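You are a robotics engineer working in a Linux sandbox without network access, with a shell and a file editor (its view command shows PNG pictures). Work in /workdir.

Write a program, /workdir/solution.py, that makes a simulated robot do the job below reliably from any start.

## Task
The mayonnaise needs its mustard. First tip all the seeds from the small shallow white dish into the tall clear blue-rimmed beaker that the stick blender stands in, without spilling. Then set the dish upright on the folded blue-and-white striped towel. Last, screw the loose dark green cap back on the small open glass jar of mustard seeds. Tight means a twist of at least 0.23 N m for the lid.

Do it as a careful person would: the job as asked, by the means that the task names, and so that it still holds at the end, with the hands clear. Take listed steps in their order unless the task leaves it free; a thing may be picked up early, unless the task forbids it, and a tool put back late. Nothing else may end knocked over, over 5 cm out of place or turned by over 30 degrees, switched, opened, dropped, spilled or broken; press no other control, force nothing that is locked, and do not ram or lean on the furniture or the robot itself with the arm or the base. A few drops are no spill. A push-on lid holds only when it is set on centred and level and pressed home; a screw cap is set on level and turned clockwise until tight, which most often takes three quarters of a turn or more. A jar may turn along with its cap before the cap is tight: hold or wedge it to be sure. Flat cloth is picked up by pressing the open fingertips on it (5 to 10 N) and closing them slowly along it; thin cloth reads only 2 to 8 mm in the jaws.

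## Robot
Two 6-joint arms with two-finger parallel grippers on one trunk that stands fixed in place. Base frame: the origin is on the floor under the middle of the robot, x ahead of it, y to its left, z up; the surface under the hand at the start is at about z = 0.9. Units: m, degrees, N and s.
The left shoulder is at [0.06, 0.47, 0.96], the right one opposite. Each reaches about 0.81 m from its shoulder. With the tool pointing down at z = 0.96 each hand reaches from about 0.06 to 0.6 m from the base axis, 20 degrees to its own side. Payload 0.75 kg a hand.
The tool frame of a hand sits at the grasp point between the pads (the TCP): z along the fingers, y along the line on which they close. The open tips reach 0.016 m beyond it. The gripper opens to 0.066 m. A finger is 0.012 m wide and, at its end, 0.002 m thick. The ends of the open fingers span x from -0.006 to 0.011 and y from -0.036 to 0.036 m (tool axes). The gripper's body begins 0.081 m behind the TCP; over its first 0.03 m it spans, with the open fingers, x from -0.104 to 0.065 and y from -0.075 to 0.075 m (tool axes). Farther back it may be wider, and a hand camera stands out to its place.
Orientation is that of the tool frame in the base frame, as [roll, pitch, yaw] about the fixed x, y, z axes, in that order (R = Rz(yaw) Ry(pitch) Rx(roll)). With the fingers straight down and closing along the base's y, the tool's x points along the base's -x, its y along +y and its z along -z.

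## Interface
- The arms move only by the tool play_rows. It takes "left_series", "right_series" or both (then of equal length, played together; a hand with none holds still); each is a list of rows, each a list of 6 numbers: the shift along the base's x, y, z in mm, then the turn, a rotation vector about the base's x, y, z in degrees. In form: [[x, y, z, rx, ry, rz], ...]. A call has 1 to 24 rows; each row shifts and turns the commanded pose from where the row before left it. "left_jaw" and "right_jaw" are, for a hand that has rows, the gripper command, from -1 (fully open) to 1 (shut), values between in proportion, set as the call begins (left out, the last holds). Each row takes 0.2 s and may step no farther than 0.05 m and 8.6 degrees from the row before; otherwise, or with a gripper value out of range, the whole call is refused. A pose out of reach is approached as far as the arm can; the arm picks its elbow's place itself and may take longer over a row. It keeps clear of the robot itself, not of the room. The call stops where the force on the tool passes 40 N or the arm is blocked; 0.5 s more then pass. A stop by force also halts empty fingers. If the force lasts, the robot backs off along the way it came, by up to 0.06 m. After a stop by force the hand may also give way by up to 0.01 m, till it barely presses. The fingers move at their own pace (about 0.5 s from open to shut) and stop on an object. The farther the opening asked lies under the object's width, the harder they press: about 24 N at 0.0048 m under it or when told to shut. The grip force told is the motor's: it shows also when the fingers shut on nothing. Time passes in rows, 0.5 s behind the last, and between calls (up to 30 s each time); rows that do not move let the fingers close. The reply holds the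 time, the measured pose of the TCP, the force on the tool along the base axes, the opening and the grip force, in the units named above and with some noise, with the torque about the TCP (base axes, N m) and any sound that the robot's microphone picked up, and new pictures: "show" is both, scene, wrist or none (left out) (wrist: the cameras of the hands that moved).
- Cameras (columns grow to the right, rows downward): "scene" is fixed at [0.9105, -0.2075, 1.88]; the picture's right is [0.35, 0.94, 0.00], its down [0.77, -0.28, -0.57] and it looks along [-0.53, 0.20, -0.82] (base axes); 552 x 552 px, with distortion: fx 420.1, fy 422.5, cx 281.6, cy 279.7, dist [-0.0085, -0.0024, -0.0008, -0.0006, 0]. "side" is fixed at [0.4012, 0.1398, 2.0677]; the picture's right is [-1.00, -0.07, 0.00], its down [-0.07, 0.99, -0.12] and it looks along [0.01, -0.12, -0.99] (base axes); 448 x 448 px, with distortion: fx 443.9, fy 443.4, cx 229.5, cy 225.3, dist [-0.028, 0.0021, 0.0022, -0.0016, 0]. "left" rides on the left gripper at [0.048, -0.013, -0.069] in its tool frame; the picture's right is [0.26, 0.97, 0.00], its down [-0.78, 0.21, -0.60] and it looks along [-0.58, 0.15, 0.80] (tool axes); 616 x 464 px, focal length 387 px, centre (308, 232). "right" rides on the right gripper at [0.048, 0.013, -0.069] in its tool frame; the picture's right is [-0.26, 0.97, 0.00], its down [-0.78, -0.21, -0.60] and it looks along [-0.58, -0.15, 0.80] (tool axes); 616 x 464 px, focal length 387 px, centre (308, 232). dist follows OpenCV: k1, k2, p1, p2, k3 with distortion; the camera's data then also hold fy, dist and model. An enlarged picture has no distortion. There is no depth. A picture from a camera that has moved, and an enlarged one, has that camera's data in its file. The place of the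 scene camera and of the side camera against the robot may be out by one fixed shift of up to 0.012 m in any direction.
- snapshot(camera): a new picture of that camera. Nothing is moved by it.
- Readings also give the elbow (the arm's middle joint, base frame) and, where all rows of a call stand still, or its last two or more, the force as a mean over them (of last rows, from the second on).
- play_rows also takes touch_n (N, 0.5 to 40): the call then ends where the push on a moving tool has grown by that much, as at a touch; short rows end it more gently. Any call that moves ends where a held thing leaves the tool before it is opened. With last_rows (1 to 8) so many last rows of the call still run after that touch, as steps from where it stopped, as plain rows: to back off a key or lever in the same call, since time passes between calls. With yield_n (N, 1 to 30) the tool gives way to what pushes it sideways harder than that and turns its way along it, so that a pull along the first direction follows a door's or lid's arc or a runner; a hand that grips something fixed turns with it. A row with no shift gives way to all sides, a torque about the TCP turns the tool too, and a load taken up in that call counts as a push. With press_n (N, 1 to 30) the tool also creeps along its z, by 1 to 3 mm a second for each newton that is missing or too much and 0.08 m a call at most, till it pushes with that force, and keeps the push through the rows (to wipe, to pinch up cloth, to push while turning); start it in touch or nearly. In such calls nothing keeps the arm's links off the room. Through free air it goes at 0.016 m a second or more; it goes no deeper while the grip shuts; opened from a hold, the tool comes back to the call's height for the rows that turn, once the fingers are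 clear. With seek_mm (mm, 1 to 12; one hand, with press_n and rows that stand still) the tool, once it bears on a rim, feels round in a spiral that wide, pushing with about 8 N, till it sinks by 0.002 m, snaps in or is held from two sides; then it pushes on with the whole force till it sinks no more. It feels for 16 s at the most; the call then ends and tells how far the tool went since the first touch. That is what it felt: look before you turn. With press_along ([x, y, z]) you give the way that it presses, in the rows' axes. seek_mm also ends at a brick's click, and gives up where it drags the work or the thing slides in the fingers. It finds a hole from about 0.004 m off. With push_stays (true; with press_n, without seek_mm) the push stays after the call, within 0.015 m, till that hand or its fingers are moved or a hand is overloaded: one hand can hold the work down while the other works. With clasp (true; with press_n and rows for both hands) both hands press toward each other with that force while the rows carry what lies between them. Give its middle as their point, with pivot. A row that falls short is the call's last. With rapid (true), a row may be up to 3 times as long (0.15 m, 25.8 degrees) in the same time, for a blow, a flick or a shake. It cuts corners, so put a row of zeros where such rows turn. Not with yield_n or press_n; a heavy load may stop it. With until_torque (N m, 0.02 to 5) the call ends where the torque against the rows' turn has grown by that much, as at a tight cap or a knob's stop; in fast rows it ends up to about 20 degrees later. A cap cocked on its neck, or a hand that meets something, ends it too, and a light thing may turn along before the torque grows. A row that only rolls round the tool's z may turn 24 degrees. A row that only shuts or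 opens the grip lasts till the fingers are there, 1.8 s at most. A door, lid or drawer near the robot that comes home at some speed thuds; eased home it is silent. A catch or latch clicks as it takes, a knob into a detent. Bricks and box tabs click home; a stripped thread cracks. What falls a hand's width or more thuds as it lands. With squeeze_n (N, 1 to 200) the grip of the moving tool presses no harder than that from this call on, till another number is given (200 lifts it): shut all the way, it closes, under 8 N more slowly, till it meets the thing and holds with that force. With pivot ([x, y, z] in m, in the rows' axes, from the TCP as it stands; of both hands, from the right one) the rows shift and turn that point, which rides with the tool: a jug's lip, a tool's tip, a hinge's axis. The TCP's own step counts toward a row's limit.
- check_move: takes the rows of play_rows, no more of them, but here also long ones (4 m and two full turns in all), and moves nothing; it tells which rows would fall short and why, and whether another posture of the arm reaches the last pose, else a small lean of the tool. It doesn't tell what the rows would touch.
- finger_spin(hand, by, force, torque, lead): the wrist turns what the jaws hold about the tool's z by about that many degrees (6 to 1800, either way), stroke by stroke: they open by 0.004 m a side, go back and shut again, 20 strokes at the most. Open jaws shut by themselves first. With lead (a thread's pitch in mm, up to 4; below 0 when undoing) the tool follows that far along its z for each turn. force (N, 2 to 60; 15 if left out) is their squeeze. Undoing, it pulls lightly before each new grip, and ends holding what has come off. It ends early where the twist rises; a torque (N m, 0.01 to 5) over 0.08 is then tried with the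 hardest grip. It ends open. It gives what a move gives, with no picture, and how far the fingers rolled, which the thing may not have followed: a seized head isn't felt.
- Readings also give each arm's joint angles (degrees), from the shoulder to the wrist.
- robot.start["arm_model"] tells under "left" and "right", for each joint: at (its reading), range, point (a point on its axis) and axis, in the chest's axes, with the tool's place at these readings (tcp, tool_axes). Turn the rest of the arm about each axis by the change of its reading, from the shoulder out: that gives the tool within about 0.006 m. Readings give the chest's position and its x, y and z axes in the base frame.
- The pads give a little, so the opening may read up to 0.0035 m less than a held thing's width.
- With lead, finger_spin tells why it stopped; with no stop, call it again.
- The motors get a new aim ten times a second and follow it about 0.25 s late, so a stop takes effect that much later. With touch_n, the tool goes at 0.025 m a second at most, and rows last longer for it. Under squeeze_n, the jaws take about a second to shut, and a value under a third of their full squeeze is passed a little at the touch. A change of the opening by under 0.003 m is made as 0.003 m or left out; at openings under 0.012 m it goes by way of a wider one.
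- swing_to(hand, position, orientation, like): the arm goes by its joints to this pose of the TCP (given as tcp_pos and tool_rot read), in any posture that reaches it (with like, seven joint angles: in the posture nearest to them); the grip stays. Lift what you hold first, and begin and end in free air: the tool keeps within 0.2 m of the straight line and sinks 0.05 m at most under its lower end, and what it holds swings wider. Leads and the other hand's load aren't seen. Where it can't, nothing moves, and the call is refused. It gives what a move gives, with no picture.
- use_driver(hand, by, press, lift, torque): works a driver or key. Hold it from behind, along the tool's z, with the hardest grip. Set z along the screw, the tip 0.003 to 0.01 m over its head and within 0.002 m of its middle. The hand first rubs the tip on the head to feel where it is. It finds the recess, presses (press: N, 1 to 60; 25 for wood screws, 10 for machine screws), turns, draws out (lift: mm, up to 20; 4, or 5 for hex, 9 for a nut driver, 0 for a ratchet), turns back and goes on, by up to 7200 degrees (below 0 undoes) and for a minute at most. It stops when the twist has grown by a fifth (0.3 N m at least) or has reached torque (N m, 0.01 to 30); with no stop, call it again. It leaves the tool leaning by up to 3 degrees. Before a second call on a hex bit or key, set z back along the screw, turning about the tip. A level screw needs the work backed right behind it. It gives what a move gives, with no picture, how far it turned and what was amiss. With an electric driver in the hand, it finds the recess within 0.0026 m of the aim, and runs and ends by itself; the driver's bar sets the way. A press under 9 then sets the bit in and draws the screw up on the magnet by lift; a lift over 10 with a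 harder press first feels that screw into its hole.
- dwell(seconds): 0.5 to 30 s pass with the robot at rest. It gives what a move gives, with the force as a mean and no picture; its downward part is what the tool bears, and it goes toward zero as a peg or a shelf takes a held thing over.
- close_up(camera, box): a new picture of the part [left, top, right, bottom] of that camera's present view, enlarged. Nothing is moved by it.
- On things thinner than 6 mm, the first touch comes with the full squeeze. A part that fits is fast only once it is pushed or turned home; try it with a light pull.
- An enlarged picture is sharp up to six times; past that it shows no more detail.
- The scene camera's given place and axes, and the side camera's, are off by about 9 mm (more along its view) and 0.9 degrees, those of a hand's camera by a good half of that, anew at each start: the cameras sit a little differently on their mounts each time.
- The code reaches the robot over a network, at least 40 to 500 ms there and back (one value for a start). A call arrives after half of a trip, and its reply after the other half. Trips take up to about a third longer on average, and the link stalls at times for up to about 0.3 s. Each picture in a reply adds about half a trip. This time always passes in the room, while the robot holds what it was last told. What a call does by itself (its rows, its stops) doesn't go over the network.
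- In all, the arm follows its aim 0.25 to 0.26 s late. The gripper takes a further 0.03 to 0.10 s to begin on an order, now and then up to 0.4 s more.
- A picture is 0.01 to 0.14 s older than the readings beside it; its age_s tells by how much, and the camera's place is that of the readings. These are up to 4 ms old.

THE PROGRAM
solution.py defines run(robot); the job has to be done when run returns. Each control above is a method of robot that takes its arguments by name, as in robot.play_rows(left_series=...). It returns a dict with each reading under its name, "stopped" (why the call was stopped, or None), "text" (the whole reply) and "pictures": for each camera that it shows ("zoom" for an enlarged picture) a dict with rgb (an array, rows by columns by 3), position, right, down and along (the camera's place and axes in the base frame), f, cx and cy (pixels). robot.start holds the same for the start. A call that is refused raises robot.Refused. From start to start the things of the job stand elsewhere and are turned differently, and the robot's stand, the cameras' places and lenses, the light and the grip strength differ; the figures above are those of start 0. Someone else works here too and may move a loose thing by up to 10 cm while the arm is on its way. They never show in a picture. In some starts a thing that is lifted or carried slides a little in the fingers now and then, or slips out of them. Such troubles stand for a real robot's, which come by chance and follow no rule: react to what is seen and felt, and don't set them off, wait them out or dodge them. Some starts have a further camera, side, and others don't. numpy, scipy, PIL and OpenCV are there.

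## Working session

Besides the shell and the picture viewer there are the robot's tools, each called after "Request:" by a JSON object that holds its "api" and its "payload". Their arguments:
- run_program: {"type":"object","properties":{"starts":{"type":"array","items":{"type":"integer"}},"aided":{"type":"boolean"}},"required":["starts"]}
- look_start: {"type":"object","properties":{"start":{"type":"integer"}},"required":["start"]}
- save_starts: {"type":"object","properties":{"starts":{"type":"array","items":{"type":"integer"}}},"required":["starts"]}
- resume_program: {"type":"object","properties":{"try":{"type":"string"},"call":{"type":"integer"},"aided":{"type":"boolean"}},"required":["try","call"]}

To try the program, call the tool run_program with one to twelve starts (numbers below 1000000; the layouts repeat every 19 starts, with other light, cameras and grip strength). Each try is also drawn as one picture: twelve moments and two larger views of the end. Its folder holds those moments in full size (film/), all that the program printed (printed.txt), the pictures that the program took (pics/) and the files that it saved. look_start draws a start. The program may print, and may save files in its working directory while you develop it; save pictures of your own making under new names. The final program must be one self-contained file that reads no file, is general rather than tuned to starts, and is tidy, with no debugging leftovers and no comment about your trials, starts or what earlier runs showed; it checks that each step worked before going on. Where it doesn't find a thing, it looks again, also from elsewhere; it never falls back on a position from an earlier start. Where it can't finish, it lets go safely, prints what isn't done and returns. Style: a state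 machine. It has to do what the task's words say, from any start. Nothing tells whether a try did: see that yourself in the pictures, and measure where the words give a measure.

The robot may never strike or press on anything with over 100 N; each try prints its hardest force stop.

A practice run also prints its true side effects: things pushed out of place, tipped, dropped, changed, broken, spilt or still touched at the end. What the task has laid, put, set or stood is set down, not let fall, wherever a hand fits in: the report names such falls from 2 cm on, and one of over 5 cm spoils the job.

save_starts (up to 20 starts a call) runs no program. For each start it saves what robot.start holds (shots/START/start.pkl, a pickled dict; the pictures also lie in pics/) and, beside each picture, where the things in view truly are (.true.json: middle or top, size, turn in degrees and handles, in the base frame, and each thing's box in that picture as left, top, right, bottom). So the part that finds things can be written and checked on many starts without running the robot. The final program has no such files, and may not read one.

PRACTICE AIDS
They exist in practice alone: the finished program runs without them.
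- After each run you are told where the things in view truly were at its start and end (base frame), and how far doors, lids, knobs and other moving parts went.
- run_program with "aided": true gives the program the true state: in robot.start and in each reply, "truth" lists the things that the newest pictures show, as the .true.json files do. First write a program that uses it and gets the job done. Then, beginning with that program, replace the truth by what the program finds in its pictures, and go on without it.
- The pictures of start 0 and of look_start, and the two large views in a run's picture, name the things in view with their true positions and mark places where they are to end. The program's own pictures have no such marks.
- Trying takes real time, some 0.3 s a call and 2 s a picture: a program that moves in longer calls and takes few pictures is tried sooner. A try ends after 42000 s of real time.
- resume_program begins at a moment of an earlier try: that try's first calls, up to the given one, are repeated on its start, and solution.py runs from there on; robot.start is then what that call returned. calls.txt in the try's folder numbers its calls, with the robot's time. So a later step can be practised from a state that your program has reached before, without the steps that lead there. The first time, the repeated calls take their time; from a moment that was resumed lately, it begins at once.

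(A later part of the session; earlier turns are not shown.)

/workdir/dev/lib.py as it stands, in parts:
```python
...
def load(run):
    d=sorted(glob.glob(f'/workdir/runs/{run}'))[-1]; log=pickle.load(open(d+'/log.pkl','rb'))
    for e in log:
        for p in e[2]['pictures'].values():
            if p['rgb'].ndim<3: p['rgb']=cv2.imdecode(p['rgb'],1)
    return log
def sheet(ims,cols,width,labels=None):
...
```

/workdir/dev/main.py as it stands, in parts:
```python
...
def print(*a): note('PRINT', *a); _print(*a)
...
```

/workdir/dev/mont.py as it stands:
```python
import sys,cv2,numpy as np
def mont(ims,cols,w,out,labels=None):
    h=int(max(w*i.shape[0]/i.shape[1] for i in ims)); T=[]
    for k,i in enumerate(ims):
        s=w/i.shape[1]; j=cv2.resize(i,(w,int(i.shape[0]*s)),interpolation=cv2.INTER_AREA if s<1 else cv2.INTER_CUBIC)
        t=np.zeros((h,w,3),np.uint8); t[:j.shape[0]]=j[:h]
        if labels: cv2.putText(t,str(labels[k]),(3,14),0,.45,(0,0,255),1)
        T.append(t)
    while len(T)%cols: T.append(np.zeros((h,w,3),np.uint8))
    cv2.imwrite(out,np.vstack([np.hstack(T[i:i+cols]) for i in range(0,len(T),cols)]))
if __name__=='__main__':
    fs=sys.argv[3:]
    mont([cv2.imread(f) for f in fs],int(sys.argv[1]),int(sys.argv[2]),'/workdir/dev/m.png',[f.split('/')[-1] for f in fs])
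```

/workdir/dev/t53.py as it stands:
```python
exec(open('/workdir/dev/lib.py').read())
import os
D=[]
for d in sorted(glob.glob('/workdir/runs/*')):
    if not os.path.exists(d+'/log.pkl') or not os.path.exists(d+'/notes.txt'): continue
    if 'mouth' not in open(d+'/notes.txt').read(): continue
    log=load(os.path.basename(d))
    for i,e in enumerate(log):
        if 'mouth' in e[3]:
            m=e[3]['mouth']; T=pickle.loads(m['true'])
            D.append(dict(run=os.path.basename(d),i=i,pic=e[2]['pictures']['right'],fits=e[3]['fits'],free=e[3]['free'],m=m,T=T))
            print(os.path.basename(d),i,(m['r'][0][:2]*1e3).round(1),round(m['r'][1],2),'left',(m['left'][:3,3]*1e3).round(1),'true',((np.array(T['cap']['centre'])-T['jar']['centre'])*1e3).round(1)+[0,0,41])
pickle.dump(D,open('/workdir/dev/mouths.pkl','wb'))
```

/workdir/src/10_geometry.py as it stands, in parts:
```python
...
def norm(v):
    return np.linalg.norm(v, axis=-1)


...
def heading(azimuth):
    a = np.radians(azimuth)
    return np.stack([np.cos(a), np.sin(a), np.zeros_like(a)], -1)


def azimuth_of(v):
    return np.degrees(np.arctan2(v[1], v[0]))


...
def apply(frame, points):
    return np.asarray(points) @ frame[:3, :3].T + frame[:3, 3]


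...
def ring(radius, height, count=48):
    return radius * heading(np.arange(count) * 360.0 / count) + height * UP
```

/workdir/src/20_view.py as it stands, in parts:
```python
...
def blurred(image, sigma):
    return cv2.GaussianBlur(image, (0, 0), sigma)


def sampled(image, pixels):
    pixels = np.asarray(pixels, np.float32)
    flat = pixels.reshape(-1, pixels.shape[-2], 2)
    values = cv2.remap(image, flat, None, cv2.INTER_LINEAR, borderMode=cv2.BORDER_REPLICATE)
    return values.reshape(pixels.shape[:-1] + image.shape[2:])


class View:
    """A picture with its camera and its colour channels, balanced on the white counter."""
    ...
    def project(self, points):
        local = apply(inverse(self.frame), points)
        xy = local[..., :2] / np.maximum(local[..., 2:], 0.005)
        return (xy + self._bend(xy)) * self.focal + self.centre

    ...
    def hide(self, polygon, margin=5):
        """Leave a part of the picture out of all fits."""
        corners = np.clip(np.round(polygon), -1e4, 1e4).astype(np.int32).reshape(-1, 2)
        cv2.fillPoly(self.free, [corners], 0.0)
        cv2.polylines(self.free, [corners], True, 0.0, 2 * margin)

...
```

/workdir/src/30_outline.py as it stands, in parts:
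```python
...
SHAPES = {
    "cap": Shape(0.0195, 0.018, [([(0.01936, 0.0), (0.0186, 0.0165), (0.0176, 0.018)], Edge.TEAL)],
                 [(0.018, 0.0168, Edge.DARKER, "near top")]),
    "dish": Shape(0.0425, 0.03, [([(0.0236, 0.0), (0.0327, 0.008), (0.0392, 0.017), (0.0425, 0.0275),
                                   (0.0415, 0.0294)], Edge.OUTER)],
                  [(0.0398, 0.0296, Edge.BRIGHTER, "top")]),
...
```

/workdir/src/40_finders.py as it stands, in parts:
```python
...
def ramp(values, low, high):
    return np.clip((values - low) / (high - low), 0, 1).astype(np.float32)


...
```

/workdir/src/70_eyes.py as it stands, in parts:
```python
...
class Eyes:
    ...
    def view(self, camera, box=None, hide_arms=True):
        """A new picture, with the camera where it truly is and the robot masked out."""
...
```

```bash
cd /workdir && sed -i "s#if not os.path.exists(d+'/log.pkl'): continue#if not os.path.exists(d+'/log.pkl') or not os.path.exists(d+'/notes.txt'): continue#" dev/t53.py && python dev/t53.py 2>&1 | tail -60; cat dev/t50.py
```

```text
016_start3 315 [ 2.5 -3.4] 0.22 left [  0.1   0.1 103.1] true [ -4.   0. 100.]
016_start3 320 [-3.1  9.2] 0.24 left [  1.9   0.5 103.7] true [ -6.   5. 101.]
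016_start3 325 [-3.6 -3.1] 0.25 left [ -0.2  -2.4 102.5] true [ -5.  -5. 100.]
016_start3 329 [ 1.1 -0.5] 0.28 left [ -0.2   0.  103.7] true [ -2.  -3. 100.]
016_start3 337 [-0.5  1.6] 0.24 left [  0.4   0.5 103.6] true [ -3.  -2. 101.]
016_start3 342 [ 1.4 -3.1] 0.28 left [  0.7  -0.7 102.3] true [-2. -4. 99.]
016_start3 347 [ 2.7 -4.5] 0.23 left [ -0.4   1.5 103.6] true [ -2.   0. 100.]
016_start3 351 [4.7 9.9] 0.23 left [ -0.3  -0.1 104.4] true [ -2.   2. 101.]
016_start3 355 [-6.3 -4. ] 0.2 left [  0.3  -0.6 103.5] true [ -9.  -7. 100.]
016_start3 360 [ 2.7 -2. ] 0.24 left [ -1.2   0.4 103.8] true [-4. -2. 99.]
016_start9 143 [ 0.9 -1.1] 0.35 left [  0.3   1.6 103. ] true [  1.  -1. 101.]
016_start9 146 [ 0.  -0.5] 0.32 left [  0.4  -0.6 103.4] true [  0.   0. 102.]
017_start0 223 [-0.9  0. ] 0.36 left [  0.2  -0.1 102.5] true [ -1.   0. 102.]
017_start0 227 [-0.9  0.2] 0.34 left [ -0.9   0.3 103.9] true [ -1.   1. 103.]
017_start0 230 [0.  0.5] 0.36 left [ -0.1   0.6 103.7] true [  0.   1. 103.]
017_start3 166 [-1.3 -0.9] 0.34 left [ -1.1  -0.6 103.6] true [ -1.   0. 104.]
017_start3 169 [0.7 0.4] 0.34 left [  0.8   0.3 103.6] true [  1.   0. 104.]
017_start3 177 [ 0.  -1.1] 0.36 left [  0.3  -0.2 102. ] true [  1.  -1. 102.]
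017_start3 181 [4.1 3.2] 0.34 left [  0.6   0.1 104.1] true [  2.   0. 105.]
017_start3 186 [4.9 3.8] 0.35 left [ -1.3  -1.1 104.7] true [ -4.  -4. 105.]
017_start3 190 [3.4 2.5] 0.36 left [ -0.2  -0.1 102.8] true [ -9.  -8. 103.]
017_start3 195 [3.6 2.7] 0.45 left [  0.6  -0.9 102.7] true [-12. -11. 103.]
017_start3 200 [5. 4.] 0.39 left [ -0.4   0.4 104.7] true [-15. -14. 105.]
017_start3 206 [3.6 3.1] 0.26 left [  0.3   0.5 103.1] true [-20. -17. 104.]
017_start3 211 [3.8 3.2] 0.28 left [  3.5   3.  103.3] true [-19. -17. 104.]
017_start3 216 [2.9 3.1] 0.29 left [  3.3   2.3 103.2] true [-19. -18. 104.]
017_start3 259 [-1.4 -0.5] 0.34 left [ -0.1  -0.5 102. ] true [ -1.  -1. 102.]
017_start3 263 [-0.5  0.7] 0.34 left [ -0.6   0.3 103.5] true [  0.   0. 104.]
017_start3 266 [3.2 3.2] 0.35 left [  0.6  -0.7 103.6] true [  1.  -2. 104.]
017_start3 271 [2. 2.] 0.31 left [  0.2   0.  101.3] true [ -2.  -5. 102.]
017_start3 274 [3.8 3.6] 0.39 left [ -0.2   0.3 104.4] true [ -4.  -6. 105.]
017_start3 279 [3.1 3.1] 0.38 left [ -0.5  -0.3 103.2] true [ -8. -10. 104.]
017_start3 287 [2.5 2.9] 0.42 left [ -0.    0.1 102.6] true [-11. -13. 103.]
017_start3 292 [2.7 3.1] 0.4 left [ -1.3   0.6 102.7] true [-15. -16. 104.]
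017_start3 297 [3.2 3.4] 0.31 left [  0.6  -0.2 103.6] true [-17. -19. 104.]
017_start3 302 [4.1 3.6] 0.29 left [  4.    3.  104.3] true [-17. -20. 105.]
017_start3 307 [4.5 3.8] 0.29 left [  3.9   3.1 104.5] true [-16. -19. 104.]
017_start3 347 [2.9 2.9] 0.32 left [  0.1   0.2 102.6] true [  2.   0. 102.]
017_start3 351 [-1.6 -1.3] 0.37 left [  0.5   0.1 103.4] true [  0.  -3. 103.]
017_start3 355 [ 0.2 -0.5] 0.35 left [  0.3  -0.6 103.2] true [  2.  -2. 103.]
017_start4 164 [-0.4 -2. ] 0.36 left [  0.5  -0.7 103.6] true [  0.  -2. 104.]
017_start4 167 [0.4 0.4] 0.38 left [  0.3   0.3 102.6] true [  1.   0. 103.]
017_start4 175 [ 0.5 -2. ] 0.33 left [  0.9  -1.8 103.1] true [  1.  -2. 104.]
017_start4 178 [-0.2  0. ] 0.37 left [ -0.5   0.3 103.9] true [  1.   0. 104.]
017_start4 185 [0.9 0.4] 0.36 left [  1.    0.3 103.3] true [  2.   1. 104.]
017_start4 188 [3.1 1.8] 0.31 left [  0.7   0.5 103. ] true [  2.   1. 103.]
017_start4 193 [-2.9 -0.7] 0.39 left [ -0.8   0.7 103.4] true [ -2.   0. 104.]
017_start4 196 [-0.9  0.2] 0.4 left [ -0.6   0.3 103.8] true [  0.   1. 104.]
017_start4 204 [-0.4  0.4] 0.34 left [ -0.6   0.3 103.5] true [  0.   1. 104.]
017_start4 210 [0.  0.7] 0.35 left [  0.1   0.8 103.6] true [  1.   1. 104.]
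017_start4 215 [4.1 3.4] 0.36 left [ -0.4  -0.  104.8] true [  0.   1. 105.]
017_start4 220 [-5.4 -2.5] 0.48 left [ -0.9   0.6 104.1] true [ -5.  -2. 105.]
017_start4 224 [0.7 0.2] 0.35 left [  0.8   0.2 103.9] true [  2.   1. 104.]
017_start4 232 [2.3 2. ] 0.32 left [  0.1   0.4 102.2] true [  1.   1. 102.]
017_start4 237 [-1.6 -1.6] 0.38 left [  0.4  -0.1 102.7] true [ -1.  -1. 103.]
017_start4 240 [ 0.2 -0.5] 0.35 left [  0.5  -0.3 103.7] true [  1.   0. 104.]
017_start4 247 [0. 0.] 0.39 left [ -0.   -0.2 103.6] true [  1.   0. 104.]
017_start9 132 [ 0.4 -2.3] 0.37 left [  0.4  -0.7 103.9] true [  0.  -3. 102.]
017_start9 137 [-0.9  0.2] 0.34 left [ -1.4   0.7 104.7] true [ -2.   0. 103.]
017_start9 142 [-0.7  0.5] 0.37 left [ -0.6   0.4 103.5] true [ -1.   0. 102.]
exec(open('/workdir/dev/lib.py').read())
log=load(sys.argv[1]); idx=[i for i,e in enumerate(log) if 'st' in e[3]]
C=pickle.loads(list(pickle.load(open(sorted(glob.glob('/workdir/runs/'+sys.argv[1]))[-1]+'/check.pkl','rb')).values())[-1]); mount=C['world']['mount']['right']
def vw(i,cam):
    p=log[i][2]['pictures']['right']; v=View(p,'right'); v.frame=cam; hide_fingers(v,'right',cam@inverse(mount),.042); v.rgb=p['rgb']; return v
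s=log[idx[0]][3]['st']; i0=[i for i,e in enumerate(log) if e[1].get('camera')=='right'][0]
ims=[]
for i in [i0]+idx[:2]:
    v=vw(i,s['cam']); J=fitted(v,SHAPES['jar'],s['jarR'],.005,3.); print('jar',J.match,J.shown,apply(J.frame,.1*UP),np.degrees(J.axis[:2]),apply(s['jarR'],.1*UP),apply(s['jarL'],.1*UP))
    if i==i0: J0=J; ims.append(draw(v,v.rgb,SHAPES['jar'],J.frame,1200)[600:1200,400:1000])
for i in idx:
    s=log[i][3]['st']; v=vw(i,s['cam']); T=pickle.loads(s['true'])
    v.hide(cv2.convexHull(v.project(apply(J0.frame,SHAPES['jar'].parts[1][0])).astype(np.float32)),3)
    g=shifted(s['cap'],apply(J0.frame,.1*UP)-apply(s['jarL'],.1*UP))
    F=fitted(v,SHAPES['cap'],g,.006,1.); d=(F.place-apply(J0.frame,.1*UP))
    los=F.place-v.frame[:3,3]; hz=(s['cap'][:3,3]-apply(s['jarL'],.1*UP))
    print(i,f'{F.match:.2f} {F.shown:.2f}',(d*1e3).round(1),'z-fixed',((d+los/los[2]*(hz[2]-d[2]))*1e3).round(1),'left',(hz*1e3).round(1),'true',((np.array(T['cap']['centre'])-T['jar']['centre'])*1e3).round()-[0,0,59],np.degrees(F.axis[:2]).round(1))
    ims.append(draw(v,v.rgb,SHAPES['cap'],F.frame,300))
cv2.imwrite('/workdir/dev/m.png',np.hstack([ims[0],np.vstack([np.hstack(ims[2:4]),np.hstack(ims[4:6])])]))
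```

```bash
cd /workdir && cat > dev/t54.py <<'E'
exec(open('/workdir/dev/lib.py').read())
D=pickle.load(open('/workdir/dev/mouths.pkl','rb'))
def vw(d):
    v=View(d['pic'],'right'); v.frame=d['fits'][0][1]; v.free=cv2.imdecode(d['free'],0).astype(np.float32)/255; v.rgb=d['pic']['rgb']; return v
def get(run,i): return next(d for d in D if d['run']==run and d['i']==i)
if __name__=='__main__' and len(sys.argv)>1 and sys.argv[0].endswith('t54.py'):
    ims=[];lab=[]
    for a in sys.argv[1:]:
        r,i=a.split(':'); d=get(r,int(i)); v=vw(d); c=v.project(d['m']['point']).astype(int)
        M=np.array([[2.2,0,-(c[0]-115)*2.2],[0,2.2,-(c[1]-85)*2.2]]); im=cv2.warpAffine(v.rgb,M,(506,374),flags=cv2.INTER_CUBIC)
        ims.append((255*(im/255.)**.7).astype(np.uint8)[::-1,::-1]); lab.append(a)
    sheet(ims,3,506,lab)
E
python dev/t54.py 017_start3:166 017_start3:181 017_start3:195 017_start4:215 017_start9:132 017_start0:223 2>&1 | tail
```

```text
(no output)
```

View /workdir/dev/m.png

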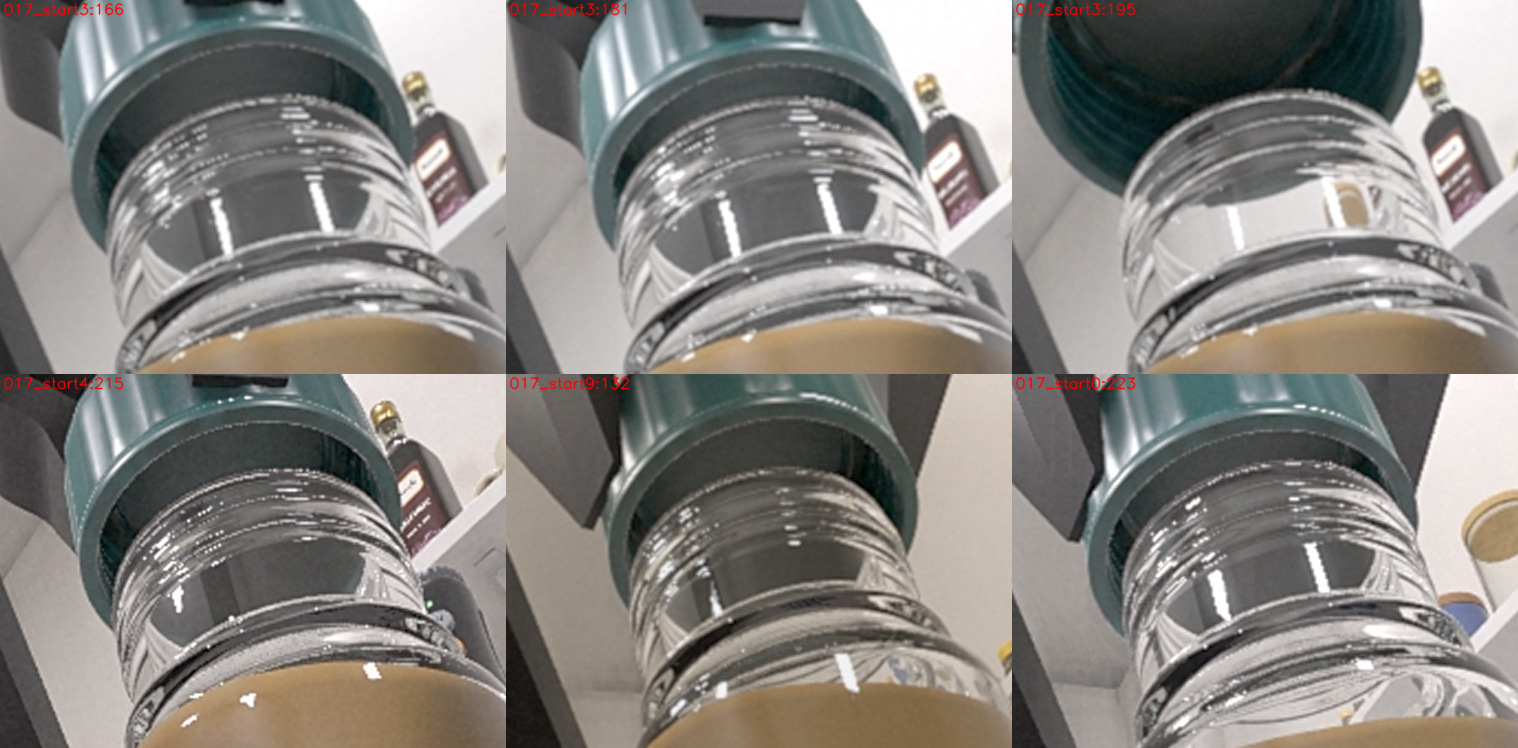

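```bash
cd /workdir && cat > dev/t55.py <<'E'
exec(open('/workdir/dev/t54.py').read())
def mo(view, point, mode):
    span = np.arange(-0.008, 0.0081, 0.0002)
    offsets = np.stack(np.meshgrid(span, span, [0.0]), -1).reshape(-1, 1, 3)
    near = azimuth_of(view.frame[:3,3] - point)
    tn = blurred(ramp(view.teal / (view.grey + 0.1), 0.02, 0.16), 1.0)
    t = blurred(view.teal,1.0)/.03
    lg = np.log(blurred(view.colour[...,1],1.0)+.03)/.25
    a,b={0:(tn,tn),1:(t,t),2:(lg,t),3:(.5*(lg+t),t)}[mode]
    S=[]
    for ch,radii,arc in ((a,(0.0181, 0.0173), np.linspace(-75,75,40)), (b,(0.019, 0.0198), np.r_[-130:-79:2.5,80:131:2.5])):
        p=[view.project(point+offsets+r*heading(near+arc)) for r in radii]
        S.append((np.tanh(sampled(ch,p[0])-sampled(ch,p[1]))*sampled(view.free,p[1])).mean(1))
    s=(S[0]+S[1])/2; i=s.argmax(); far=norm(offsets[:,0]-offsets[i,0])>.002
    return offsets[i,0],s[i],s[far].max(),S[0][i],S[1][i]
E={m:[] for m in range(4)}
for d in D:
    v=vw(d); J=d['fits'][0][4]
    v.hide(cv2.convexHull(v.project(apply(J,SHAPES['jar'].parts[1][0])).astype(np.float32)),4)
    T=d['T']; tr=((np.array(T['cap']['centre'])-T['jar']['centre'])*1e3).round(1)+[0,0,41]
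    s=f"{d['run']} {d['i']} {tr} h{d['m']['left'][2,3]*1e3:.1f} j{d['fits'][0][5]:.2f}"
    for m in range(4):
        o,b,sec,s0,s1=mo(v,d['m']['point'],m)
        if m>1: s+=f" | {o[0]*1e3:5.1f} {o[1]*1e3:5.1f} {b:.2f} {sec:.2f} ({s0:.2f} {s1:.2f})"
        if norm(tr[:2])<6 and d['run']!='016_start3': E[m].append([*(o[:2]*1e3-tr[:2]),b,b-sec])
    if norm(tr[:2])<18: print(s)
for m in E: e=np.array(E[m]); print(m,e.mean(0),e.std(0),e.min(0))
E
python dev/t55.py 2>&1 | tail -70
```

```text
016_start3 248 [ -3.  -3. 100.] h103.6 j0.69 |  -1.4  -0.6 0.38 0.31 (0.54 0.22) |  -1.4  -0.6 0.41 0.33 (0.60 0.22)
016_start3 256 [ -2.  -3. 100.] h103.3 j0.65 |   0.6   1.0 0.32 0.31 (0.47 0.17) |   0.6   0.6 0.35 0.31 (0.55 0.14)
016_start3 261 [ -3.  -3. 100.] h103.1 j0.62 |  -1.4  -0.4 0.38 0.23 (0.55 0.22) |  -1.4  -0.2 0.40 0.28 (0.56 0.23)
016_start3 265 [-3. -2. 99.] h103.1 j0.69 |  -0.6   0.6 0.34 0.21 (0.46 0.23) |  -0.6   0.4 0.36 0.23 (0.52 0.20)
016_start3 268 [-3. -2. 99.] h103.6 j0.68 |  -0.4   0.4 0.31 0.21 (0.46 0.17) |  -0.4   0.2 0.31 0.28 (0.46 0.15)
016_start3 271 [ -2.  -2. 100.] h104.0 j0.69 |   0.6   2.2 0.35 0.19 (0.49 0.22) |   0.6   2.0 0.38 0.27 (0.53 0.22)
016_start3 276 [ -5.   0. 101.] h105.2 j0.65 |  -0.4   7.2 0.34 0.28 (0.44 0.25) |  -0.4   6.2 0.31 0.29 (0.46 0.16)
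016_start3 284 [ -8.  -8. 101.] h102.9 j0.64 |  -6.6  -4.4 0.38 0.33 (0.57 0.19) |  -6.6  -4.2 0.37 0.34 (0.55 0.20)
016_start3 289 [ -7.   1. 101.] h104.2 j0.56 |  -4.0  -1.2 0.34 0.32 (0.59 0.10) |  -4.0  -1.2 0.34 0.31 (0.58 0.10)
016_start3 294 [-7. -6. 99.] h102.8 j0.53 |  -5.6  -2.6 0.34 0.29 (0.36 0.31) |  -5.6  -2.8 0.35 0.31 (0.39 0.31)
016_start3 297 [ -1.  -2. 100.] h102.9 j0.67 |   3.0  -2.8 0.27 0.20 (0.46 0.08) |   1.4  -3.0 0.28 0.19 (0.54 0.02)
016_start3 302 [ -1.   2. 100.] h104.7 j0.63 |   3.0  -5.8 0.26 0.23 (0.49 0.03) |  -0.6   4.0 0.22 0.22 (0.18 0.27)
016_start3 305 [-5. -5. 99.] h103.8 j0.62 |  -0.8   0.2 0.34 0.23 (0.51 0.17) |  -0.8   0.6 0.36 0.26 (0.50 0.22)
016_start3 311 [ -5.  -3. 100.] h103.2 j0.53 |  -2.2   1.2 0.36 0.29 (0.47 0.25) |  -2.0   1.4 0.36 0.31 (0.45 0.26)
016_start3 315 [ -4.   0. 100.] h103.1 j0.56 |  -1.4   3.4 0.34 0.23 (0.44 0.25) |  -1.4   3.4 0.34 0.27 (0.44 0.25)
016_start3 320 [ -6.   5. 101.] h103.7 j0.60 |  -4.6   8.0 0.28 0.21 (0.49 0.07) |  -4.4   8.0 0.26 0.23 (0.46 0.06)
016_start3 325 [ -5.  -5. 100.] h102.5 j0.57 |  -3.6  -2.6 0.38 0.26 (0.52 0.23) |  -3.6  -2.8 0.39 0.28 (0.56 0.23)
016_start3 329 [ -2.  -3. 100.] h103.7 j0.59 |   5.2  -3.2 0.26 0.20 (0.47 0.05) |   0.8  -0.2 0.29 0.26 (0.43 0.14)
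016_start3 337 [ -3.  -2. 101.] h103.6 j0.57 |  -0.6   2.6 0.31 0.25 (0.40 0.21) |  -0.6   2.0 0.33 0.25 (0.48 0.18)
016_start3 342 [-2. -4. 99.] h102.3 j0.62 |   2.8  -2.6 0.23 0.19 (0.44 0.03) |   1.2  -3.0 0.27 0.26 (0.53 0.01)
016_start3 347 [ -2.   0. 100.] h103.6 j0.62 |   0.6   4.0 0.26 0.24 (0.26 0.26) |   0.6   4.0 0.27 0.25 (0.28 0.26)
016_start3 351 [ -2.   2. 101.] h104.4 j0.63 |   1.2   7.6 0.29 0.21 (0.30 0.28) |   1.4   7.8 0.26 0.21 (0.23 0.30)
016_start3 355 [ -9.  -7. 100.] h103.5 j0.59 |  -6.2  -3.8 0.36 0.31 (0.56 0.17) |  -6.2  -3.8 0.36 0.33 (0.56 0.17)
016_start3 360 [-4. -2. 99.] h103.8 j0.61 |  -1.4   2.6 0.35 0.22 (0.45 0.25) |  -1.4   2.4 0.37 0.24 (0.50 0.24)
016_start9 143 [  1.  -1. 101.] h103.0 j0.86 |   1.4   0.2 0.52 0.49 (0.76 0.27) |   0.6  -2.2 0.49 0.47 (0.64 0.35)
016_start9 146 [  0.   0. 102.] h103.4 j0.86 |   0.8   0.6 0.54 0.49 (0.80 0.29) |  -0.2  -1.8 0.50 0.48 (0.65 0.35)
017_start0 223 [ -1.   0. 102.] h102.5 j0.91 |  -2.0  -1.4 0.55 0.55 (0.73 0.36) |  -2.0  -1.4 0.55 0.49 (0.74 0.36)
017_start0 227 [ -1.   1. 103.] h103.9 j0.88 |  -0.2   0.8 0.56 0.54 (0.83 0.29) |  -2.0  -1.2 0.56 0.50 (0.77 0.35)
017_start0 230 [  0.   1. 103.] h103.7 j0.93 |   0.6   1.2 0.53 0.52 (0.79 0.27) |  -1.2  -0.8 0.53 0.49 (0.70 0.35)
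017_start3 166 [ -1.   0. 104.] h103.6 j0.77 |  -0.2  -0.2 0.63 0.54 (0.89 0.36) |  -2.2  -2.0 0.54 0.52 (0.69 0.39)
017_start3 169 [  1.   0. 104.] h103.6 j0.73 |   1.6   1.0 0.54 0.54 (0.76 0.33) |  -0.4  -0.4 0.56 0.47 (0.72 0.41)
017_start3 177 [  1.  -1. 102.] h102.0 j0.75 |   1.0  -0.2 0.55 0.55 (0.76 0.34) |  -0.8  -1.8 0.56 0.46 (0.72 0.41)
017_start3 181 [  2.   0. 105.] h104.1 j0.76 |   2.0   0.8 0.51 0.51 (0.77 0.26) |  -0.0  -0.6 0.51 0.45 (0.69 0.34)
017_start3 186 [ -4.  -4. 105.] h104.7 j0.79 |  -3.6  -3.0 0.60 0.55 (0.81 0.39) |  -5.8  -3.8 0.53 0.50 (0.75 0.32)
017_start3 190 [ -9.  -8. 103.] h102.8 j0.76 |  -8.0  -6.4 0.43 0.35 (0.24 0.61) |  -7.4  -5.8 0.37 0.28 (0.14 0.59)
017_start3 195 [-12. -11. 103.] h102.7 j0.78 |  -7.2  -7.0 0.31 0.25 (0.25 0.38) |  -7.6  -7.4 0.28 0.21 (0.16 0.39)
017_start3 259 [ -1.  -1. 102.] h102.0 j0.88 |  -2.6  -1.4 0.56 0.55 (0.71 0.42) |  -2.6  -1.4 0.57 0.49 (0.72 0.42)
017_start3 263 [  0.   0. 104.] h103.5 j0.85 |   0.4   1.2 0.57 0.56 (0.81 0.33) |  -1.8  -0.2 0.54 0.50 (0.70 0.38)
017_start3 266 [  1.  -2. 104.] h103.6 j0.85 |   1.0  -0.0 0.54 0.54 (0.80 0.29) |  -0.8  -1.6 0.55 0.46 (0.71 0.39)
017_start3 271 [ -2.  -5. 102.] h101.3 j0.88 |  -2.0  -3.0 0.62 0.61 (0.82 0.42) |  -4.0  -4.8 0.61 0.52 (0.73 0.49)
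017_start3 274 [ -4.  -6. 105.] h104.4 j0.87 |  -4.2  -4.4 0.66 0.63 (0.80 0.52) |  -6.2  -6.0 0.66 0.56 (0.71 0.60)
017_start3 279 [ -8. -10. 104.] h103.2 j0.88 |  -8.0  -7.6 0.38 0.27 (0.36 0.40) |  -8.0  -7.6 0.31 0.22 (0.23 0.40)
017_start3 287 [-11. -13. 103.] h102.6 j0.87 |  -1.8  -5.4 0.26 0.25 (0.39 0.14) |  -1.8  -5.4 0.21 0.18 (0.27 0.14)
017_start3 347 [  2.   0. 102.] h102.6 j0.77 |  -0.0  -0.2 0.53 0.48 (0.73 0.33) |  -0.6   0.2 0.55 0.43 (0.70 0.39)
017_start3 351 [  0.  -3. 103.] h103.4 j0.82 |  -0.6  -0.6 0.66 0.55 (0.94 0.38) |  -2.8  -2.4 0.58 0.58 (0.72 0.43)
017_start3 355 [  2.  -2. 103.] h103.2 j0.74 |   1.0   0.2 0.59 0.53 (0.84 0.33) |  -0.8  -1.6 0.55 0.51 (0.69 0.40)
017_start4 164 [  0.  -2. 104.] h103.6 j0.94 |   0.4  -1.4 0.62 0.58 (0.86 0.37) |  -1.4  -2.8 0.60 0.55 (0.74 0.46)
017_start4 167 [  1.   0. 103.] h102.6 j0.91 |  -0.8  -1.0 0.56 0.55 (0.74 0.39) |  -1.0  -0.8 0.56 0.51 (0.71 0.41)
017_start4 175 [  1.  -2. 104.] h103.1 j0.90 |  -0.6  -3.0 0.55 0.54 (0.70 0.41) |  -0.6  -3.0 0.57 0.48 (0.73 0.41)
017_start4 178 [  1.   0. 104.] h103.9 j0.90 |   0.4   0.4 0.61 0.56 (0.86 0.37) |  -1.6  -0.8 0.58 0.57 (0.73 0.42)
017_start4 185 [  2.   1. 104.] h103.3 j0.91 |  -0.4  -0.2 0.56 0.53 (0.74 0.37) |  -0.4  -0.6 0.55 0.49 (0.71 0.40)
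017_start4 188 [  2.   1. 103.] h103.0 j0.88 |   1.6   0.8 0.41 0.35 (0.56 0.26) |   1.4   0.8 0.43 0.32 (0.58 0.28)
017_start4 193 [ -2.   0. 104.] h103.4 j0.91 |  -2.4  -0.2 0.63 0.61 (0.85 0.42) |  -4.2  -1.6 0.62 0.60 (0.73 0.50)
017_start4 196 [  0.   1. 104.] h103.8 j0.90 |  -0.4   0.6 0.60 0.58 (0.85 0.36) |  -0.6   0.4 0.57 0.57 (0.77 0.38)
017_start4 204 [  0.   1. 104.] h103.5 j0.92 |   0.2   1.0 0.58 0.56 (0.82 0.34) |  -1.8  -0.4 0.57 0.53 (0.74 0.40)
017_start4 210 [  1.   1. 104.] h103.6 j0.90 |   0.6   1.2 0.58 0.57 (0.83 0.34) |  -1.6  -0.2 0.57 0.54 (0.74 0.41)
017_start4 215 [  0.   1. 105.] h104.8 j0.90 |   0.2   0.4 0.63 0.58 (0.89 0.36) |   0.2   0.4 0.58 0.57 (0.79 0.36)
017_start4 220 [ -5.  -2. 105.] h104.1 j0.91 |  -4.8  -2.0 0.69 0.66 (0.86 0.52) |  -6.8  -3.4 0.67 0.62 (0.73 0.60)
017_start4 224 [  2.   1. 104.] h103.9 j0.90 |  -0.2  -1.0 0.56 0.56 (0.73 0.39) |  -0.4  -1.0 0.57 0.50 (0.73 0.40)
017_start4 232 [  1.   1. 102.] h102.2 j0.89 |   0.8   1.2 0.42 0.35 (0.56 0.28) |   0.8   1.2 0.43 0.34 (0.59 0.28)
017_start4 237 [ -1.  -1. 103.] h102.7 j0.93 |  -1.0  -1.2 0.65 0.62 (0.88 0.42) |  -3.0  -2.8 0.62 0.61 (0.74 0.50)
017_start4 240 [  1.   0. 104.] h103.7 j0.88 |   0.6  -0.0 0.59 0.57 (0.85 0.34) |  -1.2  -1.6 0.56 0.56 (0.71 0.42)
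017_start4 247 [  1.   0. 104.] h103.6 j0.93 |   0.6   0.6 0.61 0.57 (0.86 0.36) |  -1.2  -1.0 0.57 0.56 (0.71 0.43)
017_start9 132 [  0.  -3. 102.] h103.9 j0.88 |   0.8  -1.6 0.60 0.54 (0.86 0.33) |  -0.2  -3.8 0.56 0.54 (0.71 0.41)
017_start9 137 [ -2.   0. 103.] h104.7 j0.84 |  -0.4   1.0 0.59 0.53 (0.87 0.32) |  -2.0  -1.0 0.55 0.53 (0.68 0.41)
017_start9 142 [ -1.   0. 102.] h103.5 j0.83 |  -0.2   1.4 0.53 0.50 (0.77 0.29) |  -1.6  -0.6 0.53 0.48 (0.68 0.38)
0 [-0.9714 -0.7524  0.2097  0.114 ] [1.3618 2.3044 0.0727 0.0464] [-5.6    -9.      0.0101  0.0003]
1 [-1.5238 -0.9429  0.4737  0.0929] [1.0945 1.5    0.1335 0.0574] [-3.     -8.4     0.0874  0.0003]
2 [-0.1238 -0.319   0.5369  0.0297] [1.2243 2.2301 0.1173 0.0248] [-2.4    -7.8     0.2086  0.0003]
3 [-1.4429 -1.4714  0.5147  0.0431] [0.8547 1.9822 0.1246 0.0321] [-2.8    -7.6     0.1462  0.0009]
```

```bash
cd /workdir && cat > dev/t56.py <<'E'
exec(open('/workdir/dev/t54.py').read())
ims=[]
for a in ['017_start3:169','017_start4:167','017_start9:142']:
    r,i=a.split(':'); d=get(r,int(i)); v=vw(d); p=d['m']['point']+d['m']['r'][0]
    print(v.frame[:3,3]-p)
    grid = np.stack(np.meshgrid(*[np.linspace(-0.025, 0.025, 501)] * 2,[0.]), -1)[:,:,0]
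    u=v.project(grid+p); im=sampled(v.rgb,u); im=(255*(im/255.)**.6).astype(np.uint8)
    t=(255*ramp(sampled(v.teal,u),0,.15)).astype(np.uint8); t=np.repeat(t[...,None],3,2)
    for k in (im,t):
        for R in (177,194):
            for q in ring(R,0,60): cv2.circle(k,(int(250+q[0]),int(250+q[1])),1,(255,0,0),-1)
    ims+=[im,t]
sheet(ims[::2]+ims[1::2],3,501)
E
python dev/t56.py 2>&1 | tail
```

```text
[-0.0566 -0.0489 -0.0728]
[-0.0602 -0.0468 -0.0746]
[-0.0411 -0.0699 -0.0812]
```

View /workdir/dev/m.png

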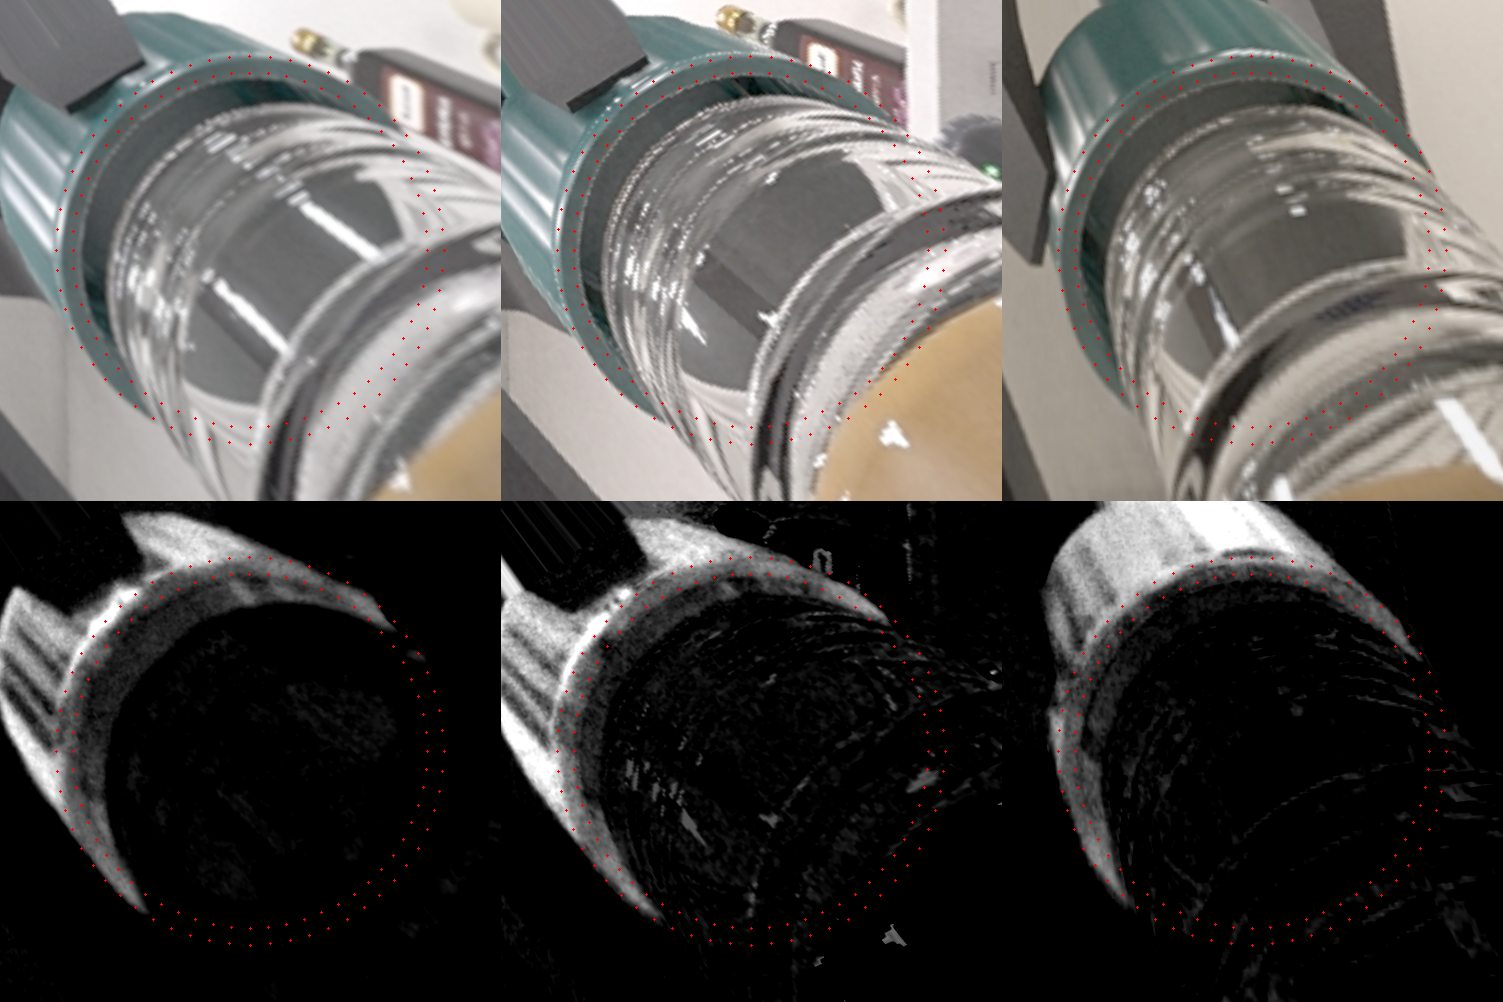

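```bash
cd /workdir && cat > dev/t55.py <<'E'
exec(open('/workdir/dev/t54.py').read())
def mo(view, point, mode):
    span = np.arange(-0.008, 0.0081, 0.0002)
    offsets = np.stack(np.meshgrid(span, span, [0.0]), -1).reshape(-1, 1, 3)
    near = azimuth_of(view.frame[:3,3] - point)
    ri,ro,k,arcw=mode
    g = blurred(view.colour[...,1],1.0)
    t = ramp(blurred(view.teal,1.0),.01,.05)
    a = {0:-.4/(g+.03), 1:np.log(g+.03)/.5, 2:ramp(g,.08,.3)*1.5}[k]
    S=[]
    for ch,radii,arc in ((a,(ri+.0004, ri-.0004), np.linspace(-arcw,arcw,40)), (t,(ro-.0005, ro+.0005), np.r_[-115:-79:2.,81:116:2.])):
        p=[view.project(point+offsets+r*heading(near+arc)) for r in radii]
        S.append((np.clip(sampled(ch,p[0])-sampled(ch,p[1]),-1,1)*sampled(view.free,p[1])).mean(1))
    s=(S[0]+S[1])/2; i=s.argmax(); far=norm(offsets[:,0]-offsets[i,0])>.002
    return offsets[i,0],s[i],s[far].max(),S[0][i],S[1][i]
modes=[(ri,ro,k,60) for ri,ro in ((.017,.0194),(.0173,.0194),(.017,.0191)) for k in (0,1,2)]
E={m:[] for m in modes}
for d in D:
    v=vw(d); J=d['fits'][0][4]
    v.hide(cv2.convexHull(v.project(apply(J,SHAPES['jar'].parts[1][0])).astype(np.float32)),3)
    T=d['T']; tr=((np.array(T['cap']['centre'])-T['jar']['centre'])*1e3).round(1)+[0,0,41]
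    if norm(tr[:2])>8 or d['run']=='016_start3': continue
    for m in modes:
        o,b,sec,s0,s1=mo(v,d['m']['point'],m)
        E[m].append([*(o[:2]*1e3-tr[:2]),b,b-sec,s0,s1])
np.set_printoptions(precision=2)
for m in E: e=np.array(E[m]); print(m,e.mean(0),e.std(0)[:2],e.min(0),e.max(0)[:2])
E
python dev/t55.py 2>&1 | tail -70
```

```text
(0.017, 0.0194, 0, 60) [ 0.14 -0.17  0.5   0.11  0.62  0.38] [2.   1.18] [-1.6  -4.    0.11  0.    0.23 -0.01] [7.  1.8]
(0.017, 0.0194, 1, 60) [-0.12 -0.42  0.57  0.06  0.74  0.39] [2.24 1.44] [-2.8  -5.8   0.2   0.    0.41  0.  ] [8.  1.8]
(0.017, 0.0194, 2, 60) [-0.22 -0.12  0.5   0.24  0.63  0.38] [1.69 1.23] [-3.8  -3.8   0.09  0.    0.05  0.  ] [6.6 1.8]
(0.0173, 0.0194, 0, 60) [ 0.36 -0.01  0.5   0.1   0.63  0.37] [2.12 1.29] [-2.4  -4.2   0.11  0.    0.22  0.  ] [7.4 2. ]
(0.0173, 0.0194, 1, 60) [ 0.05 -0.16  0.56  0.05  0.75  0.38] [2.08 1.28] [-2.4  -4.2   0.19  0.    0.39  0.  ] [7.4 2. ]
(0.0173, 0.0194, 2, 60) [-0.    0.13  0.51  0.24  0.64  0.37] [1.62 1.2 ] [-3.6  -3.2   0.09  0.    0.05  0.  ] [6.2 2. ]
(0.017, 0.0191, 0, 60) [-0.05 -0.33  0.5   0.1   0.62  0.39] [2.19 1.3 ] [-4.2  -4.    0.11  0.    0.23 -0.  ] [7.  1.8]
(0.017, 0.0191, 1, 60) [-0.16 -0.6   0.57  0.05  0.73  0.4 ] [2.21 1.52] [-2.4  -5.8   0.2   0.    0.41  0.  ] [8.  1.8]
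(0.017, 0.0191, 2, 60) [-0.22 -0.13  0.51  0.24  0.63  0.39] [1.74 1.21] [-4.2  -3.8   0.09  0.    0.05  0.  ] [6.6 1.8]
```

```bash
cd /workdir && cat > dev/t57.py <<'E'
exec(open('/workdir/dev/t55.py').read().split('modes=')[0])
for d in D:
    v=vw(d); J=d['fits'][0][4]
    v.hide(cv2.convexHull(v.project(apply(J,SHAPES['jar'].parts[1][0])).astype(np.float32)),3)
    T=d['T']; tr=((np.array(T['cap']['centre'])-T['jar']['centre'])*1e3).round(1)+[0,0,41]
    if norm(tr[:2])>18 or d['run']=='016_start3': continue
    o,b,sec,s0,s1=mo(v,d['m']['point'],(.0172,.0194,2,60))
    e=o[:2]*1e3-tr[:2]
    if norm(e)>1.2 or b<.45: print(f"{d['run']} {d['i']} {tr} h{d['m']['left'][2,3]*1e3:.1f} j{d['fits'][0][5]:.2f} tilt {T['cap'].get('tilt')} {T['jar'].get('tilt')} | {e[0]:5.1f} {e[1]:5.1f} {b:.2f} {sec:.2f} ({s0:.2f} {s1:.2f})")
E
python dev/t57.py 2>&1 | tail -50
```

```text
016_start0 199 [ -1.  -1. 104.] h102.4 j0.79 tilt 1 0 |   6.6  -2.0 0.09 0.09 (0.18 0.00)
016_start0 206 [  1.   0. 103.] h103.2 j0.83 tilt 1 0 |   5.4  -2.4 0.09 0.07 (0.18 0.00)
016_start0 214 [  0.  -1. 103.] h102.3 j0.83 tilt 1 0 |   1.2   2.0 0.10 0.09 (0.05 0.14)
016_start0 225 [  0.   1. 104.] h103.4 j0.83 tilt 1 0 |   6.2  -3.2 0.10 0.06 (0.19 0.00)
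017_start3 190 [ -9.  -8. 103.] h102.8 j0.76 tilt 1 0 |   1.0   1.6 0.37 0.20 (0.00 0.74)
017_start3 195 [-12. -11. 103.] h102.7 j0.78 tilt 1 0 |   4.0   3.8 0.14 0.08 (0.05 0.23)
017_start3 266 [  1.  -2. 104.] h103.6 j0.85 tilt 1 1 |  -0.2   1.4 0.47 0.28 (0.73 0.22)
017_start3 271 [ -2.  -5. 102.] h101.3 j0.88 tilt 1 1 |  -0.4   1.4 0.48 0.30 (0.77 0.20)
017_start3 279 [ -8. -10. 104.] h103.2 j0.88 tilt 1 1 |   1.0   2.0 0.19 0.14 (0.08 0.31)
017_start3 287 [-11. -13. 103.] h102.6 j0.87 tilt 1 1 |   3.0   9.0 0.09 0.08 (0.07 0.10)
017_start3 347 [  2.   0. 102.] h102.6 j0.77 tilt 0 2 |  -1.0   1.4 0.53 0.26 (0.67 0.39)
017_start3 351 [  0.  -3. 103.] h103.4 j0.82 tilt 1 2 |  -1.2   2.0 0.63 0.36 (0.75 0.52)
017_start3 355 [  2.  -2. 103.] h103.2 j0.74 tilt 1 2 |  -1.4   1.8 0.58 0.32 (0.73 0.44)
017_start4 178 [  1.   0. 104.] h103.9 j0.90 tilt 1 0 |  -1.2   0.2 0.59 0.28 (0.73 0.46)
017_start4 188 [  2.   1. 103.] h103.0 j0.88 tilt 1 0 |  -3.8  -2.6 0.27 0.18 (0.22 0.31)
017_start4 232 [  1.   1. 102.] h102.2 j0.89 tilt 1 0 |  -3.0  -2.8 0.26 0.21 (0.21 0.31)
017_start9 137 [ -2.   0. 103.] h104.7 j0.84 tilt 1 0 |   1.2   0.6 0.62 0.31 (0.76 0.48)
```

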